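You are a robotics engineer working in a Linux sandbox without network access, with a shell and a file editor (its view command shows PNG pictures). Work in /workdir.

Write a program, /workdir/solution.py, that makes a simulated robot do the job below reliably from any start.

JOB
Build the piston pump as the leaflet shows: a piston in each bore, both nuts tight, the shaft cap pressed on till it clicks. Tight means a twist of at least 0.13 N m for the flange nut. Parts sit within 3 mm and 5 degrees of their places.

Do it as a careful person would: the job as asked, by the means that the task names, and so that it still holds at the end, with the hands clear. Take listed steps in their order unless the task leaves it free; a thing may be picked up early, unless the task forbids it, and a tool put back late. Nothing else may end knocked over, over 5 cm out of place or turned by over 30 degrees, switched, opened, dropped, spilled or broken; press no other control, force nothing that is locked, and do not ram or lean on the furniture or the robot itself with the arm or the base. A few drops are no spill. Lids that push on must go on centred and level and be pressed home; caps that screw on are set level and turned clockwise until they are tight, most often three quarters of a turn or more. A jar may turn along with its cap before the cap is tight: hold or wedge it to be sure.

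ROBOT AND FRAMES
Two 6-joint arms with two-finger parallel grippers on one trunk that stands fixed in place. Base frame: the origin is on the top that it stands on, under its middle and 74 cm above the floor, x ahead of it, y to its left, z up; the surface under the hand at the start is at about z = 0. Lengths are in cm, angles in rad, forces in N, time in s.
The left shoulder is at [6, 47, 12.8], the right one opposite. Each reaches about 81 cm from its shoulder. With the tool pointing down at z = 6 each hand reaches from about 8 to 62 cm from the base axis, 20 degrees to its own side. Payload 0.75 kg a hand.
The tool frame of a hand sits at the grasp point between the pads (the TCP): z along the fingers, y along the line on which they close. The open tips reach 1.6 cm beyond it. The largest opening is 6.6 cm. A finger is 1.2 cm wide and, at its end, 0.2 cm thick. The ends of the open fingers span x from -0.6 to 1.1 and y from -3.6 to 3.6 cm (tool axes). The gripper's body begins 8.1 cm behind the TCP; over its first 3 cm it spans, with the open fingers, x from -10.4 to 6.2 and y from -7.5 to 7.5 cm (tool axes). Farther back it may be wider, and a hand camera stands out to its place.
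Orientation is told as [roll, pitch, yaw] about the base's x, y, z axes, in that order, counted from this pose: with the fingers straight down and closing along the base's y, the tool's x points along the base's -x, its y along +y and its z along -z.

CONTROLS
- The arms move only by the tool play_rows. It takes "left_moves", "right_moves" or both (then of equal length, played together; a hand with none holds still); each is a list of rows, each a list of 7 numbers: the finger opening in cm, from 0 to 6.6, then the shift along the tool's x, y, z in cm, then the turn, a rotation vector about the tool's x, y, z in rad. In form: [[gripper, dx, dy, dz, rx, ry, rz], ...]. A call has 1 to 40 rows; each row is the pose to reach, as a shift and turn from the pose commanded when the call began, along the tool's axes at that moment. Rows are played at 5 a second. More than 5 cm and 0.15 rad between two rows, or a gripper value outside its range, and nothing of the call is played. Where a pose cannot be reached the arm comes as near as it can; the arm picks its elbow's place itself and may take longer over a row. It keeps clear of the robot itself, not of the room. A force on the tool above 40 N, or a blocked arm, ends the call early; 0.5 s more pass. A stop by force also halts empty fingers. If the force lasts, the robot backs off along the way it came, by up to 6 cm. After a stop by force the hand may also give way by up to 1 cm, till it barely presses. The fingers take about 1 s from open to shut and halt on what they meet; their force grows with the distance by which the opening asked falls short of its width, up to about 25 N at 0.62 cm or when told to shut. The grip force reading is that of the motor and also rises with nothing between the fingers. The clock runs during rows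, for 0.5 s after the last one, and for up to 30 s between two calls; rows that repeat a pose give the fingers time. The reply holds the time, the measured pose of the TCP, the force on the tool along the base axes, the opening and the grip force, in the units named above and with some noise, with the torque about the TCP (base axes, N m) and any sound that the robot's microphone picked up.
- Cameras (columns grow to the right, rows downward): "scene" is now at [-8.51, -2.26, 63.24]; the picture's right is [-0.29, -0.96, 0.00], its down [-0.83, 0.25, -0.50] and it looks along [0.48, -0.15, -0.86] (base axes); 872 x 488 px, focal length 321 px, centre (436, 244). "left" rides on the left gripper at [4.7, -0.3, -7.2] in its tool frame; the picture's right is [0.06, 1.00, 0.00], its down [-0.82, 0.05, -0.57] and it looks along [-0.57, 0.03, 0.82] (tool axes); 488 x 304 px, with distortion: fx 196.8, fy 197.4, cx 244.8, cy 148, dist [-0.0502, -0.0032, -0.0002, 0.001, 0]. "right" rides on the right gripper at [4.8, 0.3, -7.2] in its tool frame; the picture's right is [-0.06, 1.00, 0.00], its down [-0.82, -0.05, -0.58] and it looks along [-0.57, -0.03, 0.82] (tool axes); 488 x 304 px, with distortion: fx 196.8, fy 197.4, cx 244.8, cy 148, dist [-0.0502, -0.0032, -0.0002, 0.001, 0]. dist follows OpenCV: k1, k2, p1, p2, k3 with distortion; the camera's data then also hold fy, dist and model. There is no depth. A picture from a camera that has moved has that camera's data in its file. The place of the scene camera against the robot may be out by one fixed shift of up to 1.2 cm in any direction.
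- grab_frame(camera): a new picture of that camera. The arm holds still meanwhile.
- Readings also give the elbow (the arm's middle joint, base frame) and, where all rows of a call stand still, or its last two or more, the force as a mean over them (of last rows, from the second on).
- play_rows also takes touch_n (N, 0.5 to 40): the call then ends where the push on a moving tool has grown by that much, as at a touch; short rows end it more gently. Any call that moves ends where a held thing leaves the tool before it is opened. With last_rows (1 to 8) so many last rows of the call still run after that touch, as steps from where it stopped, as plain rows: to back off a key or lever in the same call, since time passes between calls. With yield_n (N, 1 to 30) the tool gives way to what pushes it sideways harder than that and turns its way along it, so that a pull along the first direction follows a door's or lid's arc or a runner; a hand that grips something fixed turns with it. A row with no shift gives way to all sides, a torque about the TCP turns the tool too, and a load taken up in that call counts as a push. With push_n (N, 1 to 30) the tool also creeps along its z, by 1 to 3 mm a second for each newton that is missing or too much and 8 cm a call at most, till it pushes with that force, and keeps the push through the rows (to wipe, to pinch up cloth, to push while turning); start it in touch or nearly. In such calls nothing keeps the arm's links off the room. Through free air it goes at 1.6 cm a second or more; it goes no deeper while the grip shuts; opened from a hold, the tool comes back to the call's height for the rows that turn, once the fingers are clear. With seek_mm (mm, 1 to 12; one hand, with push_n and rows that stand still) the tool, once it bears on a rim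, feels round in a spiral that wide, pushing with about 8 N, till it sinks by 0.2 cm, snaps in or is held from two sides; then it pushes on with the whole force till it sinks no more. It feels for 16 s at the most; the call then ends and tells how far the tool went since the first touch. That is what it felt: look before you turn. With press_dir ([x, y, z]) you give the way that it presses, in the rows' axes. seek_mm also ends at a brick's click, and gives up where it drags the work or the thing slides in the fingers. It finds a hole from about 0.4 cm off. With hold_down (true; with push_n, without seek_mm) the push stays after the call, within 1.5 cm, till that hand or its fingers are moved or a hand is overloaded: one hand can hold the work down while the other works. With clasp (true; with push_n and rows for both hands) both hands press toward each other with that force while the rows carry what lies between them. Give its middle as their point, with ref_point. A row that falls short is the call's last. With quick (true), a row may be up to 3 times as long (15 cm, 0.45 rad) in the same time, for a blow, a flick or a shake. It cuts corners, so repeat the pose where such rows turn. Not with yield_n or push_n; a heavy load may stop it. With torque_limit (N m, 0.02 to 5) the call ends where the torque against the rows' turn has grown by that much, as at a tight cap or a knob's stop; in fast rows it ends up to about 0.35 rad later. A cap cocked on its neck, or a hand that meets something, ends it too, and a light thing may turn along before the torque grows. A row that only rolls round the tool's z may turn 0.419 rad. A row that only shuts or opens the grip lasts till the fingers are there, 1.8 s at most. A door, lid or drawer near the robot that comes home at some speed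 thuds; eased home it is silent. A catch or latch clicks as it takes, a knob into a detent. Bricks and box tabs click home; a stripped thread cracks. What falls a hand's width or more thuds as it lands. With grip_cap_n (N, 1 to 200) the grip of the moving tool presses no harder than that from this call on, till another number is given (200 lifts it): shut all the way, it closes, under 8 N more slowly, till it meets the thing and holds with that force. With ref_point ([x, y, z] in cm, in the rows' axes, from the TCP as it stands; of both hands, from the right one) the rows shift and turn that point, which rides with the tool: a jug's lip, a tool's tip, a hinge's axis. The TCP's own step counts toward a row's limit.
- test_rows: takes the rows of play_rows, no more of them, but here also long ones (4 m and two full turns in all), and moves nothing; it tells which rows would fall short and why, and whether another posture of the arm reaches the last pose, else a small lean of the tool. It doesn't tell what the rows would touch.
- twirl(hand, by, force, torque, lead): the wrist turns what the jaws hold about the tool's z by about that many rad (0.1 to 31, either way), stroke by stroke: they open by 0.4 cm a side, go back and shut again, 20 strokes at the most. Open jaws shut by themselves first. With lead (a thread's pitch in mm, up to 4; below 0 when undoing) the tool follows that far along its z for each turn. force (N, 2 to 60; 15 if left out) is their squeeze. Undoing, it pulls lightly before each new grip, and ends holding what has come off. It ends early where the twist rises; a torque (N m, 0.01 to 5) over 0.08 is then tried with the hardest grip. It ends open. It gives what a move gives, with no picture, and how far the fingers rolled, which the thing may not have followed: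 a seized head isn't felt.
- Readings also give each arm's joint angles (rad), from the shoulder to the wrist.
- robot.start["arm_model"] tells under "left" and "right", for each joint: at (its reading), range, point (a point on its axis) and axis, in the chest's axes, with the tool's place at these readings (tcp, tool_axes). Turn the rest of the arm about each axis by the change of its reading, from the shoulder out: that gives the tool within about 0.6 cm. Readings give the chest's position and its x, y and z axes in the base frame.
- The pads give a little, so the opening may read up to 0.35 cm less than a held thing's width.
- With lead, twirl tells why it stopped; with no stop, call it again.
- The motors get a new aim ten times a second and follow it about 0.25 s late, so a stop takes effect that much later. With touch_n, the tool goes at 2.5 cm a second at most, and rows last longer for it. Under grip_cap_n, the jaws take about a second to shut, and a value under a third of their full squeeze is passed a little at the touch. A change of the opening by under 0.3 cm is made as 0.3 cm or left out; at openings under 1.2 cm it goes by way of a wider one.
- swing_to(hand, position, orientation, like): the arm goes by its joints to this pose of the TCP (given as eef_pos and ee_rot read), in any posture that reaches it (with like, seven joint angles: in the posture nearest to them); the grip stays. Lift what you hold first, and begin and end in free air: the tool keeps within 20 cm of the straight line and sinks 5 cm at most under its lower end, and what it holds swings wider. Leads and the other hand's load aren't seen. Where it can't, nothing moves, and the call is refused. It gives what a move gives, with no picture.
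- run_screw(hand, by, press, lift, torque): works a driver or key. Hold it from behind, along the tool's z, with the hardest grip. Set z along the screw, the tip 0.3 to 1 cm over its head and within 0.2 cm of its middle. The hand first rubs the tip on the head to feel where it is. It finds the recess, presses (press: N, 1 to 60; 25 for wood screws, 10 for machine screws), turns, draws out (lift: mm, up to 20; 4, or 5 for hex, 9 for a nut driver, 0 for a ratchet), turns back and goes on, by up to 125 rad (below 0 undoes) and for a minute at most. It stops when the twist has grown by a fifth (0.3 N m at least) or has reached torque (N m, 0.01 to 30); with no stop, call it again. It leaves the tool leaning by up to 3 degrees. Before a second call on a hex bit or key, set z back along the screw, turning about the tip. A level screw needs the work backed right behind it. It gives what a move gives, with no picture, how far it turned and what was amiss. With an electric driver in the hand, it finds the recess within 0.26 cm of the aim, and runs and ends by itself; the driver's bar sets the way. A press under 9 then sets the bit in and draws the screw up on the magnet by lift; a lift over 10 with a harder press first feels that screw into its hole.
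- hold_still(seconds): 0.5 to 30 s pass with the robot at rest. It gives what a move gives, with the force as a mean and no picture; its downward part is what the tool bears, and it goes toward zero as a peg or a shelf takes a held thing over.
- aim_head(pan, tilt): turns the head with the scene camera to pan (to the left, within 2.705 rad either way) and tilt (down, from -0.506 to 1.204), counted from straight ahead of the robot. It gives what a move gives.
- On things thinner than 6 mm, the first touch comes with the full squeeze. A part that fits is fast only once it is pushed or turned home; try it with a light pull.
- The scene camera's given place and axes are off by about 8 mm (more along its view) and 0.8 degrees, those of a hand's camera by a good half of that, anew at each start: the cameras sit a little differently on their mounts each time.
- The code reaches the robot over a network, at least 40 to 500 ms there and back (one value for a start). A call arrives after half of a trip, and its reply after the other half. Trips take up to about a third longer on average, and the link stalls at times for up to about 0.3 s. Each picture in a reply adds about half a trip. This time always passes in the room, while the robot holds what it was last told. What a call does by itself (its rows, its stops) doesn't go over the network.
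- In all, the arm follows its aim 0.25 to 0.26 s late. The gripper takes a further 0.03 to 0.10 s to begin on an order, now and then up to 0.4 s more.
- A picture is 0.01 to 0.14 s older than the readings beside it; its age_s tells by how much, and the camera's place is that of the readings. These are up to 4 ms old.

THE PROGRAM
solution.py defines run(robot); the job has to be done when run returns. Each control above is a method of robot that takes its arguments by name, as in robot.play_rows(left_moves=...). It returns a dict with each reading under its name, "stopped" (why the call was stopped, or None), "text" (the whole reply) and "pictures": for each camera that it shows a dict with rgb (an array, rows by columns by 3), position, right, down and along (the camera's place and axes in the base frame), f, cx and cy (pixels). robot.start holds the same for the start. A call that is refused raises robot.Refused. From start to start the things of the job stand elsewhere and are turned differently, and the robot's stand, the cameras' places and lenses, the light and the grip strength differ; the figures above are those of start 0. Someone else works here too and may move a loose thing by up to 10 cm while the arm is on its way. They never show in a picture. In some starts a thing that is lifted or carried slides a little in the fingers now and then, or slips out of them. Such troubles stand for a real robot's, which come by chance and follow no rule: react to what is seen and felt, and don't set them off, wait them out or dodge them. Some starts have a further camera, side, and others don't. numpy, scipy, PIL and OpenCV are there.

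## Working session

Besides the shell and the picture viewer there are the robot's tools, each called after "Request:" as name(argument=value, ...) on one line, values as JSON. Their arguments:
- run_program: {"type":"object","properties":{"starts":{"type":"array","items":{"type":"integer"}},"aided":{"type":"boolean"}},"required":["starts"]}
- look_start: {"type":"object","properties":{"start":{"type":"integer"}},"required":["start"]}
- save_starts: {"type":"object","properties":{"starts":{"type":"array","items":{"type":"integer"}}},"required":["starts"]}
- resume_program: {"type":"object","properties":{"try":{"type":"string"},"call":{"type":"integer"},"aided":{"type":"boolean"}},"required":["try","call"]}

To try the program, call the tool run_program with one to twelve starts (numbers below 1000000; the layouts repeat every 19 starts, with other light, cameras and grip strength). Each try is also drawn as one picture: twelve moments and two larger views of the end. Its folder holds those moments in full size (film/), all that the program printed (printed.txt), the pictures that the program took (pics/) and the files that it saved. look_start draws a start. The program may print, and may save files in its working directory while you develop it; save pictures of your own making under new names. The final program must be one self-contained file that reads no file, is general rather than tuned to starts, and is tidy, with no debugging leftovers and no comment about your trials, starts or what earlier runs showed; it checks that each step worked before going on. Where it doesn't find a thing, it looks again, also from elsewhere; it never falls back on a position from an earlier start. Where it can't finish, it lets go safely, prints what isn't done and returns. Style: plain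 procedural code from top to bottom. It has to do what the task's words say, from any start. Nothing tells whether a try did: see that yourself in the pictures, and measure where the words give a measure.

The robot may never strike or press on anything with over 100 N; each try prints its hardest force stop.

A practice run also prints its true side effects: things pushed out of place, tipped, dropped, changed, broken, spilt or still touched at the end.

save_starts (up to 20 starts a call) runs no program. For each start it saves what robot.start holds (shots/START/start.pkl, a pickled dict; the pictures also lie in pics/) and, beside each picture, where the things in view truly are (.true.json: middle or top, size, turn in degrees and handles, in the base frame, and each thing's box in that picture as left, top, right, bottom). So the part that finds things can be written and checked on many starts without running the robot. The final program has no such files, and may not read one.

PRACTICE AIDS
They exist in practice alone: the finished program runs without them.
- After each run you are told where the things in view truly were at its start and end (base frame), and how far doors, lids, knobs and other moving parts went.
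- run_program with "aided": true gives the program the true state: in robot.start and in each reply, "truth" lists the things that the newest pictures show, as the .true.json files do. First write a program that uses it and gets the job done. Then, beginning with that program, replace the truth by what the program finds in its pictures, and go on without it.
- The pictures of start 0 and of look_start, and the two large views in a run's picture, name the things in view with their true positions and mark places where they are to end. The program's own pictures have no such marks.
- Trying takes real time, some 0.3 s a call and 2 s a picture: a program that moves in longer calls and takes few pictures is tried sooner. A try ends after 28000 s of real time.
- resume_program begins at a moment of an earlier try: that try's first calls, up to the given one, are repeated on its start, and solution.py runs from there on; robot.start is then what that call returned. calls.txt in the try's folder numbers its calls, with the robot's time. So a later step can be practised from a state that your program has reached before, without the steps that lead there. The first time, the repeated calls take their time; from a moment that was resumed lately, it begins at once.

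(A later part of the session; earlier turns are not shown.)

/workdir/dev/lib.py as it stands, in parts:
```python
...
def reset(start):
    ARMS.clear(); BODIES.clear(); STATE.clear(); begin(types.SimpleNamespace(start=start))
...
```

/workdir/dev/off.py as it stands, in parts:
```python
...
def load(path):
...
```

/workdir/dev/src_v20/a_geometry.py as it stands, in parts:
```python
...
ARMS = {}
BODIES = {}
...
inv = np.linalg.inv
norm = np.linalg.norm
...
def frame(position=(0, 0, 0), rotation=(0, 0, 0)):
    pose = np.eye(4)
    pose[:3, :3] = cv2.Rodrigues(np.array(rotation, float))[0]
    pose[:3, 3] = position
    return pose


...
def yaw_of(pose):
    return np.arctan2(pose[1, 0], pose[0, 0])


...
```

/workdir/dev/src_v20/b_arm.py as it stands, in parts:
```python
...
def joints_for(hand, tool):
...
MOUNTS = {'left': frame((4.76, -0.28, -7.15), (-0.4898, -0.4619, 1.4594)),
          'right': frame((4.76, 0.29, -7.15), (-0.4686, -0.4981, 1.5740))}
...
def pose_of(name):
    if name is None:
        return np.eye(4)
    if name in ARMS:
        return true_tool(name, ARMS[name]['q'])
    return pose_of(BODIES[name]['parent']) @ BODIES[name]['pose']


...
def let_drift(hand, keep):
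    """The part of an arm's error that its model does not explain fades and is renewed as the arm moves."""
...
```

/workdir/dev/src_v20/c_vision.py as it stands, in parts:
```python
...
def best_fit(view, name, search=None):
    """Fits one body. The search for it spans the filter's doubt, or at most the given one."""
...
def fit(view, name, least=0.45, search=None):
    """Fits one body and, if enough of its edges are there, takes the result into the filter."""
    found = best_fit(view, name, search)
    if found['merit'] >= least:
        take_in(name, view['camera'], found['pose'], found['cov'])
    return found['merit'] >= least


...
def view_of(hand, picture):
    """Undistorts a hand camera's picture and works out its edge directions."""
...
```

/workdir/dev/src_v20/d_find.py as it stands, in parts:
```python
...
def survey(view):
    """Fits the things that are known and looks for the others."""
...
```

```bash
cd /workdir/dev; cat /workdir/runs/092_start174/pics/585_right.json; echo; ls /workdir/runs/092_start174/pics | head -40 | grep png | tr '\n' ' '; cat >> lib.py <<'E'
def picture(f):
    p=json.load(open(f[:-4]+'.json')); p['rgb']=cv2.imread(f)[...,::-1]; p['position']=np.array(p['position']); return p
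def file_view(f):
    h='left' if 'left' in f else 'right'; p=picture(f); ax=np.transpose([p['right'],p['down'],p['along']])
    q=joints_for(h,frame(p['position'],Rotation.from_matrix(ax).as_rotvec())@inv(MOUNTS[h]))
    let_drift(h,np.exp(-0.002-norm(q-ARMS[h]['q'])/0.5)); ARMS[h]['q']=q
    return view_of(h,p)
def pics(run): return sorted((f for f in glob.glob('/workdir/runs/%s/pics/*.png'%run) if 'left' in f or 'right' in f),key=lambda f:int(f.split('/')[-1].split('_')[0]))
E
cat > /tmp/h1.py <<'E'
exec(open('/workdir/dev/lib.py').read())
reset(pickle.load(open('/workdir/shots/3/start.pkl','rb')))
for f in pics('092_start174')[:14]:
    v=file_view(f)
    if '/000_' in f: fit(v,v['hand']+' fingers'); continue
    survey(v)
    if 'housing' in BODIES:
        b=best_fit(v,'housing'); print(f[-14:],pose_of('housing')[:3,3],np.degrees(yaw_of(pose_of('housing'))),'merit %.2f share %.2f'%(b['merit'],b['share']))
E
python3 /tmp/h1.py; grep -n "housing" src/a_geometry.py; sed -n '/^def disc\|^def circle/,+8p' src/a_geometry.py | head -30
```

```text
{"position": [20.95, -39.61, 21.0], "right": [-0.4993, 0.8663, 0.0121], "down": [0.7107, 0.4016, 0.5776], "along": [0.4955, 0.297, -0.8162], "f": 196.8, "cx": 244.8, "cy": 148.0, "fy": 197.4, "dist": [-0.0502, -0.0032, -0.0002, 0.001, 0], "model": "radial", "age_s": 0.035}
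000_left.png 000_right.png 000_scene.png 007_left.png 010_left.png 013_left.png 015_left.png 018_left.png 020_left.png 024_right.png 027_right.png 029_right.png 032_right.png 034_right.png 037_right.png 041_left.png 043_left.png 048_left.png 051_left.png 053_left.png /024_right.png [ 42.52  -31.749   0.   ] 81.50647350222667 merit 0.75 share 1.00
/027_right.png [ 42.282 -31.754   0.   ] 81.37653960742553 merit 0.80 share 0.97
/029_right.png [ 42.208 -31.678   0.002] 81.32171190283663 merit 0.82 share 0.59
/032_right.png [ 42.249 -31.695  -0.001] 81.33407493044707 merit 0.00 share 0.00
/034_right.png [ 42.282 -31.69   -0.   ] 81.32780904729908 merit 0.00 share 0.00
/037_right.png [ 42.282 -31.69   -0.   ] 81.32780904729908 merit 0.00 share 0.00
203:    'housing': flange(0, 1.2) + disc(3.58, 1.2, 7.8) + disc(2.39, 7.8, 9.8) + ring(0.95, 9.8)
229:         'housing': Part(4.78, 9.0, 0.8, 6.2, 9.8, 2), 'nut': Part(1.68, 0.9, 0.5, 2.8, 1.4, 6),
def disc(radius, bottom, top, x=0.0, y=0.0):
    return rod(radius, bottom, top, x, y) + ring(radius, top, x, y) + ring(radius, bottom, x, y)


def washer(inner, outer, height):
    """A disc that can be seen through: its solid is made of eight wedges."""
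    flanks = np.array([np.pi, -0.26, 0, 0.26, TURN * 5 / 16, -TURN * 5 / 16])
    wedges = [prism(k * TURN / 8 + flanks, np.array([-inner, *[0.99 * outer] * 3, 0, 0]), 0, height) for k in range(8)]
    return sum(wedges, [piece for piece in disc(outer, 0, height) if piece[0] != 'solid']) + ring(inner, height)
```

```bash
cd /workdir/runs/092_start175; python3 - <<'E'
import cv2,numpy as np,glob
fs=sorted(glob.glob('pics/*.png'))[-72:]
ims=[]
for f in fs:
    im=cv2.imread(f)[:230,134:354].copy(); cv2.putText(im,f[5:-4],(3,14),0,0.5,(0,255,255),1); ims.append(im)
cv2.imwrite('/tmp/a.png',np.vstack([np.hstack(ims[k:k+9]) for k in range(0,len(ims),9)]))
E
```

```text
(no output)
```

View /tmp/a.png

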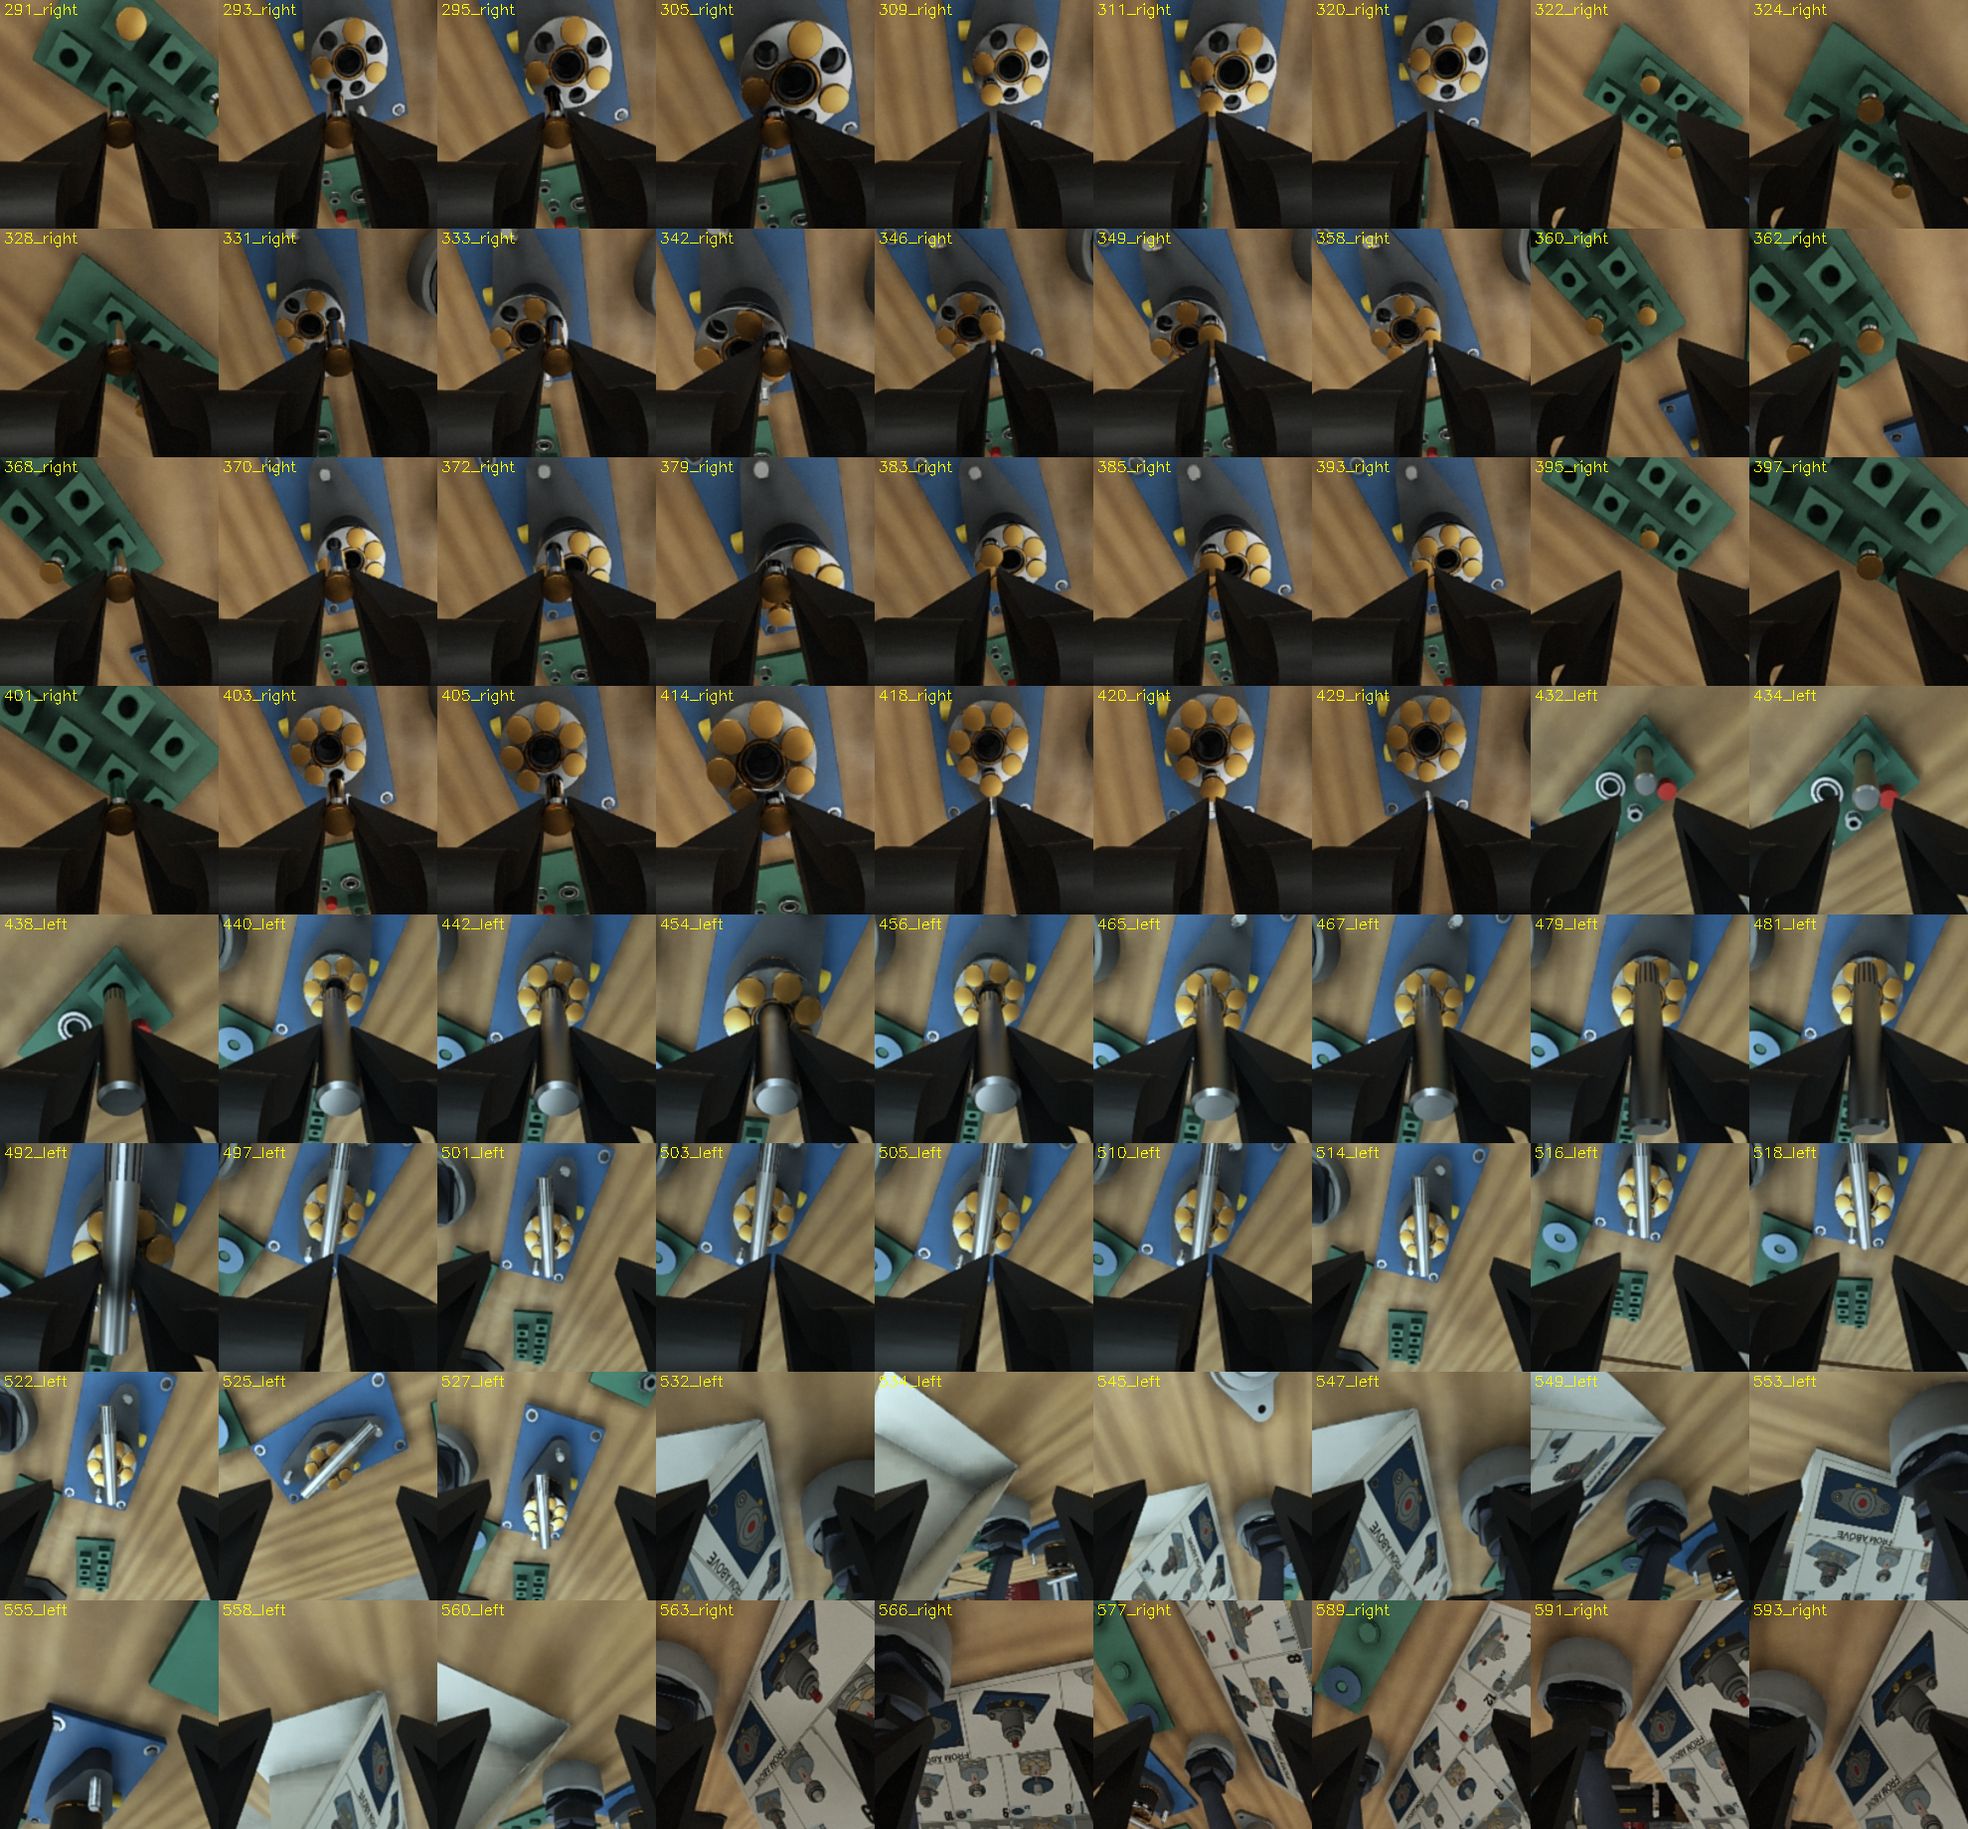

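```bash
cd /workdir/dev; sed -n '/^def through/,/^def use_trim/p' src/e_plan.py | head -130; grep -n "blocked" src/*.py
```

```text
def through(postures):
    legs = [np.linspace(a, b, 2 + int(np.abs(b - a).max() / 0.04))[1:] for a, b in zip(postures, postures[1:])]
    return np.vstack([postures[0], *legs])


def way_to(hand, tool):
    """The lowest way to a pose that is clear of everything. A long way also passes over all that may have been moved."""
    arm = ARMS[hand]
    points, solids = hull_points(max(arm['opening'], arm['width'])), obstacles()
    if arm['held']:
        points = np.vstack([points, held_points(hand)])
    ends = pose_of(hand), tool
    lowest = 0 if norm((ends[0] - tool)[:2, 3]) < 5 else SAFE_HEIGHT + moved(tool, np.zeros(3))[2] - moved(tool, points)[:, 2].min()
    ways = []
    for height in [lowest] + [height for height in (12, 16, 20, 25, 31, 38, 45) if height > lowest]:
        for pull in (0, 0.35):
            vias = []
            for end in ends:
                inward = (arm['shoulder'] - end[:3, 3]) * (1, 1, 0) * pull * (range_from(hand, end[:3, 3]) > 34)
                high = raised(end, max(0, height - end[2, 3]))
                vias.append([within_reach(hand, high), within_reach(hand, frame(inward) @ high)])
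            path = through([arm['q'], *vias[0], *vias[1][::-1], within_reach(hand, tool)])
            tools = [true_tool(hand, q) for q in path]
            away = [min(norm(pose[:3, 3] - end[:3, 3]) for end in ends) for pose in tools]
            spare = min(min(clearance(moved(pose, points), solids), arm_clearance(hand, q)) - min(2.0, 0.3 * distance)
                        for pose, q, distance in zip(tools, path, away))
            if spare > 0:
                return path
            ways.append((spare, path))
    return max(ways, key=lambda way: way[0])[1]


def travel(hand, tool):
    """Goes from one pose in free air to another, after the other arm has made room."""
    arm, other = ARMS[hand], HANDS[hand == 'left']
    if STATE['busy'] == other:
        park(other)
    STATE['busy'] = hand
    for _ in range(3):
        get_in_step(hand)
        path = way_to(hand, tool)
        follow(hand, timed(hand, path, 3.0))
        short = norm((true_tool(hand, path[-1]) - pose_of(hand))[:3, 3])
        if short < 1.8:
            return
        arm['in step'] = False
        slide(hand, raised(pose_of(hand), 2))
    if short > 5:
        raise Stuck(f'the {hand} arm is blocked')


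def heave(hand):
    """Raises a part that is too heavy for the shoulder so far out: the elbow lifts it and the wrist draws it in first."""
    arm = ARMS[hand]
    for _ in range(70):
        q = arm['command'].copy()
        q[[1, 2, 4]] = arm['q'][1] - 0.09, max(0.35, 1.75 - 1.6 * arm['q'][1], q[2] - 0.2), min(q[4] + 0.22, 2.08)
        send(hand, np.linspace(arm['command'], q, 5)[1:])
        if arm['q'][1] < 0.55:
            break
    arm['in step'] = False


def park(hand):
    travel(hand, tool_pose(ARMS[hand]['shoulder'] * (1, 1, 0) + (26, 0, 36), 0))
    STATE['busy'] = None


# ---------------------------------------------------------------- fine moves
# Small moves stick and jerk. A dive from above, with shoulder, elbow and wrist all sliding, misses its aim by much the
# same amount each time, so the miss is learned and trimmed away. After a dive the arm creeps on downward, smoothly.

def miss(hand, goal, point):
    """How far a point that rides with the tool is from where the goal would have it."""
    return moved(goal, point) - moved(pose_of(hand), point)


def lift_angles(hand, q, point):
    """The change of the joints that lifts a point of the tool straight up by 1 cm."""
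    tool, points, axes = links(hand, q)
    motion = np.cross(axes, moved(tool, point) - points)
    change = np.array([0, -0.6, -1, 0, 0, 0])
    change[[0, 4]] = np.linalg.solve(motion[[0, 4], :2].T, -(change @ motion)[:2])
    return change / (change @ motion)[2]


def use_trim(hand, *place):
src/e_plan.py:197:        raise Stuck(f'the {hand} arm is blocked')
```

```bash
cd /workdir/dev; cat > /tmp/h2.py <<'E'
exec(open('/workdir/dev/lib.py').read())
reset(pickle.load(open('/workdir/shots/3/start.pkl','rb')))
for run,lo,hi in (('092_start174',585,668),('092_start175',430,498)):
    for f in pics(run):
        k=int(f.split('/')[-1].split('_')[0])
        if lo<=k<=hi:
            h='left' if 'left' in f else 'right'; p=picture(f); ax=np.transpose([p['right'],p['down'],p['along']])
            T=frame(p['position'],Rotation.from_matrix(ax).as_rotvec())@inv(MOUNTS[h])
            print(run,k,T[:3,3],'heading %.0f'%np.degrees(np.arctan2(-T[1,0],-T[0,0])),'z',T[:3,2])
E
python3 /tmp/h2.py; cd /workdir/runs/092_start174; ls film; python3 - <<'E'
import cv2,numpy as np
ims=[cv2.resize(cv2.imread('pics/%s_right.png'%k),None,fx=1.3,fy=1.3) for k in ('024','585','637','639','643','645','649','664','667')]
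cv2.imwrite('/tmp/a.png',np.vstack([np.hstack(ims[k:k+3]) for k in range(0,9,3)]))
E
sed -n '/^def use_trim/,$p' /workdir/dev/src/e_plan.py;  sed -n '1,/^def through/p' /workdir/dev/src/e_plan.py | sed -n '/^def grip_on/,$p'
```

```text
092_start174 585 [ 25.061 -37.145  13.866] heading 33 z [-0.003  0.013 -1.   ]
092_start174 587 [ 25.034 -37.536   4.641] heading 33 z [-0.006  0.007 -1.   ]
092_start174 591 [ 24.909 -37.528   6.876] heading 32 z [-0.017  0.006 -1.   ]
092_start174 593 [29.794 -2.679 21.027] heading 58 z [-0.03  -0.011 -0.999]
092_start174 595 [28.849 -4.582 18.865] heading 58 z [-0.018 -0.007 -1.   ]
092_start174 607 [28.884 -4.835 16.811] heading 58 z [-0.018  0.017 -1.   ]
092_start174 611 [28.563 -4.59  21.188] heading 92 z [-0.01  -0.002 -1.   ]
092_start174 613 [28.481 -4.794 19.142] heading 92 z [-0.004  0.003 -1.   ]
092_start174 634 [28.455 -4.734 21.046] heading 92 z [ 0.02   0.053 -0.998]
092_start174 637 [ 41.971 -31.462  14.417] heading 67 z [ 0.118  0.271 -0.955]
092_start174 639 [ 41.907 -31.418  12.344] heading 67 z [ 0.118  0.276 -0.954]
092_start174 643 [ 41.811 -31.666  13.062] heading 67 z [ 0.092  0.26  -0.961]
092_start174 645 [28.639 -5.012 28.244] heading 23 z [ 0.247  0.098 -0.964]
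092_start174 647 [28.577 -4.909 26.242] heading 23 z [ 0.25   0.101 -0.963]
092_start174 649 [28.938 -4.724 21.595] heading 23 z [ 0.255  0.103 -0.961]
092_start174 664 [28.674 -4.95  13.557] heading 23 z [ 0.267  0.113 -0.957]
092_start174 667 [28.497 -4.923 17.409] heading 23 z [ 0.264  0.11  -0.958]
092_start175 432 [21.136 29.141 16.474] heading -51 z [ 0.011  0.024 -1.   ]
092_start175 434 [21.127 29.129 14.294] heading -50 z [ 0.008  0.016 -1.   ]
092_start175 438 [21.17  29.116 12.815] heading -50 z [ 0.005  0.024 -1.   ]
092_start175 440 [16.752 -0.468 20.431] heading -75 z [-0.001  0.038 -0.999]
092_start175 442 [16.802 -0.348 18.219] heading -76 z [ 0.001  0.049 -0.999]
092_start175 454 [16.872 -0.314 13.238] heading -75 z [ 0.     0.042 -0.999]
092_start175 456 [16.901 -0.243 18.544] heading -75 z [ 0.001  0.043 -0.999]
092_start175 465 [16.819 -0.121 17.856] heading -75 z [-0.042  0.09  -0.995]
092_start175 467 [16.848 -0.099 18.605] heading -75 z [-0.042  0.095 -0.995]
092_start175 479 [16.809 -0.331 17.63 ] heading -75 z [-0.011  0.019 -1.   ]
092_start175 481 [16.79  -0.246 18.581] heading -75 z [-0.012  0.025 -1.   ]
092_start175 492 [16.627 -0.043 12.642] heading -74 z [-0.043  0.001 -0.999]
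092_start175 497 [16.681 -0.131 21.58 ] heading -67 z [ 0.021  0.015 -1.   ]
00_0s.png
01_56s.png
02_112s.png
03_180s.png
04_288s.png
05_446s.png
06_614s.png
07_799s.png
08_983s.png
09_1215s.png
10_1499s.png
11_1814s.png
def use_trim(hand, *place):
    """Goes on with the trim that was learned at this place."""
    arm = ARMS[hand]
    arm['trim'] = arm['trims'].setdefault(place, {'angles': np.zeros(6), 'dives': 0})
    arm['trim']['dives'] = min(arm['trim']['dives'], 2)


def dive(hand, goal, point, height=2.2, learn=True):
    """Comes down onto a pose from this height above it."""
    get_in_step(hand)
    arm, end = ARMS[hand], motor_angles(hand, goal)
    trim, lift = arm['trim'], lift_angles(hand, end, point)
    way = np.where(np.abs(lift) > 0.001, np.sign(lift), 0).astype(int)
    up, down = leads(hand, end)[[1 + way, 1 - way], np.arange(6)] + trim['angles']
    top = end + height * lift
    rising = timed(hand, straight(hand, pose_of(hand), true_tool(hand, top)), 1.3)
    falling = np.linspace(top, end, 2 + int(max(1, height / 0.8)))
    send(hand, [*(rising + up), top + up, *(falling + down)])
    if learn and arm['in step']:
        trim['dives'] += 1
        trim['angles'] = np.clip(trim['angles'] + (end - arm['q']) / min(trim['dives'], 3), -0.03, 0.03)


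def line_up(hand, goal, point, tolerance, height=2.2):
    """Dives onto a pose again and again until a point of the tool is where it should be."""
    for attempt in range(7):
        dive(hand, goal, point, height)
        if norm(miss(hand, goal, point) * (1, 1, 0.5)) < tolerance * (1 + attempt / 5):
            return True
    return False


def lower(hand, goal, speed=0.6):
    """Goes on straight down to a pose."""
    return follow(hand, timed(hand, straight(hand, pose_of(hand), goal), speed), ARMS[hand]['trim']['angles'])


def push_down(hand, goal, point, overshoot):
    """Goes down to a pose in steps and makes up for the arm's lag. The soft arm pushes with some 9 N for each cm that
    it is asked to go beyond what stops it, so the overshoot limits the force. Gives the height that is left."""
    aside, lag, stalls, height, clicks = np.zeros(3), 0, 0, -miss(hand, goal, point)[2], STATE['clicks']
    for _ in range(30):
        wanted = max(0, height - 0.8)
        depth = min(overshoot, height - wanted + lag)
        reply = lower(hand, frame(aside) @ raised(goal, height - depth), 0.4)
        off = miss(hand, goal, point)
        gained, height = height + off[2], -off[2]
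        stalls = stalls + 1 if gained < 0.05 else 0
        if height < 0.03 or stalls and depth == overshoot or stalls > 2 and height < 0.3:
            break
        if reply['stopped'] or STATE['clicks'] > clicks:
            break
        aside = np.clip(aside + 0.6 * off * (gained > 0.1), -0.3, 0.3) * (1, 1, 0)
        lag = np.clip(lag + 0.6 * (height - wanted) + 0.2 * (wanted == 0), 0, overshoot)
    return height


def ease(hand):
    """Takes the push off a part. Otherwise the hand would spring down as it opens."""
    lower(hand, raised(pose_of(hand), -0.08))


def sway(hand, goal, point):
    """Swings the arm to either side while the wrist draws a point in or out to its aim, so that a ring which bears
    lightly on a rim can find its way in."""
    arm, rows = ARMS[hand], np.arange(1, 23)
    swing = 0.16 / range_from(hand, goal[:3, 3]) + LEAD[1, 0]
    bend = -miss(hand, goal, point)[:2] @ polar(1, bearing_from(hand, goal[:3, 3])) / 21.6
    lead = (arm['command'] - arm['q'])[4]
    bend += np.sign(bend) * max(0, LEAD[1, 4] - np.sign(bend) * lead) * (abs(bend) > 0.002)
    commands = np.tile(arm['command'], (len(rows), 1))
    commands[:, 0] += swing * np.interp(rows, (0, 5, 15, 22), (0, 1, -1, 0.4))
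    commands[:, 4] += bend * np.minimum(1, rows / 5)
    send(hand, commands)


def wait(seconds):
    return note(STATE['robot'].hold_still(seconds=seconds))


def grip_on(name, source, spin, tilt):
    """The tool's pose in the frame of the part that it grips. The fingertips stay off the table."""
    pinch, depth = part_of(name).pinch, part_of(name).depth
    if is_lying(source):
        depth = 0.4
    elif source[2, 3] < 1 or not BODIES[name]['parent']:
        depth = min(depth, pinch - 0.08)
    if kind_of(name) == 'nut':
        spin, pinch = spin + TURN / 12, pinch + 0.3 * abs(tilt) * (not is_lying(source))
    return tool_pose((0, 0, pinch), spin, tilt) @ frame((0, 0, depth) - TIP)


def crowding(hand, tool):
    """By how many cm the hand is nearer to its own shoulder than the robot allows. Its wide side needs more room, and
    low down so do fingers that point outward."""
    outward = np.array([*polar(1, bearing_from(hand, tool[:3, 3])), 0])
    wide, pointing, low = abs(outward @ tool[:3, 1]), outward @ tool[:3, 2], np.clip((9 - tool[2, 3]) / 5, 0, 1)
    needed = 12.8 + 3.7 * wide + low * (1.5 + 1.6 * wide + max(22 * pointing, 5.5 * pointing))
    return max(0, needed - range_from(hand, tool[:3, 3]))


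def awkwardness(hand, tool, rise, points, solids, slant=0.1):
    """The cost of working at a pose and straight above it: infinite if it is out of reach, if something is in the way or
    if the jaws slant too much. A pose at which something has just gone wrong costs more."""
    postures = [motor_angles(hand, raised(tool, height)) for height in (0, rise)]
    if not all(in_range(q, 0.06) for q in postures) or abs(tool[2, 1]) > slant:
        return np.inf
    gap = min(clearance(moved(raised(tool, height), points), solids) for height in (0, rise / 2, rise))
    cramped = clearance(moved(tool, points[points[:, 2] < -2]), solids)
    if gap < -0.05 or min(arm_clearance(hand, q) for q in postures) < 0.5:
        return np.inf
    failures = sum(norm(twist(inv(tool) @ other) * (0.1, 0.1, 0.1, 1, 1, 1)) < 0.4 for other in STATE['shunned'])
    return (4 * max(0, 0.5 - gap) + 2 * max(0, 1.5 - cramped) + 3 * max(0, 1.0 - postures[1][2]) + 6 * crowding(hand, tool)
            + 0.15 * postures[0][5] ** 2 + 0.3 * abs(postures[0][3]) + 1.5 * failures)


def strain(name, hand, tool):
    """By how many cm a heavy part is too far out for the shoulder to raise it with ease."""
    return max(0, range_from(hand, moved(tool, np.array([0, 0, -11]))) - 52) * (name in ('barrel', 'housing'))


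def easiest(choices, rise, opening, without, slant=0.1):
    """Of several lists of tool poses, the one that is easiest for one of the hands, with that hand."""
    solids, points = obstacles(without), hull_points(opening)
    costs = [(max(awkwardness(hand, tool, rise, points, solids, slant) + 8 * abs(tool[2, 1]) for tool in tools)
              + 4 * lean_of(tools[0] @ POINTING_DOWN) + 0.5 * (hand != STATE['busy']), hand, tools)
             for hand in HANDS for tools in choices]
    cost, hand, tools = min(costs, key=lambda choice: choice[0])
    if cost == np.inf:
        raise Mishap(without[0])
    return hand, tools


def plan_move(name, source, seat):
    """The best way to take a part from a pose to a seat: the cost, the hand, the grip and the part's turn on the seat."""
    part, goal, rise = part_of(name), raised(seat_pose(seat), seat.release), headroom(name, seat) - seat.release + 2.6
    solids, points = obstacles([name]), hull_points(part.opening)
    lift = max(4, part.height - part.pinch + 3.3)
    turns = np.subtract.outer(np.arange(ROUND), np.arange(ROUND)) % (ROUND // part.symmetry)
    # A nut is best held by its flats, and the housing so that its ears do not hide the base from the camera.
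    likings = {'nut': np.where(np.arange(ROUND) % 7, 2.5, 0), 'housing': 0.8 * np.abs(np.cos(SPINS))}
    liking = likings.get(None if is_lying(source) else kind_of(name), 0 * SPINS)
    best = np.inf, None, None, None
    near = min(range_from(hand, source[:3, 3]) for hand in HANDS) < 18
    for tilt in RIGHTING_TILTS if is_lying(source) else NEAR_TILTS if near else TILTS if seat.carrier else FAR_TILTS:
        # Tilted backward, the camera looks down along a slim part and can no longer tell where its foot is.
        tilting = abs(tilt) * (2 if tilt > 0 or is_lying(source) else 12 if kind_of(name) in SLIM else 3)
        for hand in HANDS if best[0] > tilting else ():
            grips = [grip_on(name, source, spin, tilt) for spin in SPINS]
            taking = liking + [awkwardness(hand, source @ grip, lift, points, solids) + 0.4 * strain(name, hand, source @ grip)
                               for grip in grips]
            if min(taking) < best[0]:
                putting = [awkwardness(hand, goal @ grip, rise, points, solids) + 0.3 * strain(name, hand, goal @ grip) ** 2
                           if strain(name, hand, goal @ grip) < 3.5 else np.inf for grip in grips]
                costs = np.where((turns == 0) | (kind_of(name) == 'nut'), np.add.outer(taking, putting), np.inf) + tilting
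                take, put = np.unravel_index(costs.argmin(), costs.shape)
                if costs[take, put] < best[0]:
                    best = costs[take, put], hand, grips[take], upright(yaw=SPINS[put] - SPINS[take])
    return best


def within_reach(hand, tool):
    """Joint angles for a pose; where it is too far or too high, with the fingers tilted away from the shoulder."""
    across = np.array([*polar(1, bearing_from(hand, tool[:3, 3]) - TURN / 4), 0])
    for tilt in np.arange(0, 1.2, 0.05):
        q = motor_angles(hand, frame(tool[:3, 3], across * tilt) @ frame(-tool[:3, 3]) @ tool)
        if in_range(q, 0.08):
            break
    return np.clip(q, LOWEST + 0.08, HIGHEST - 0.08)


def through(postures):
```

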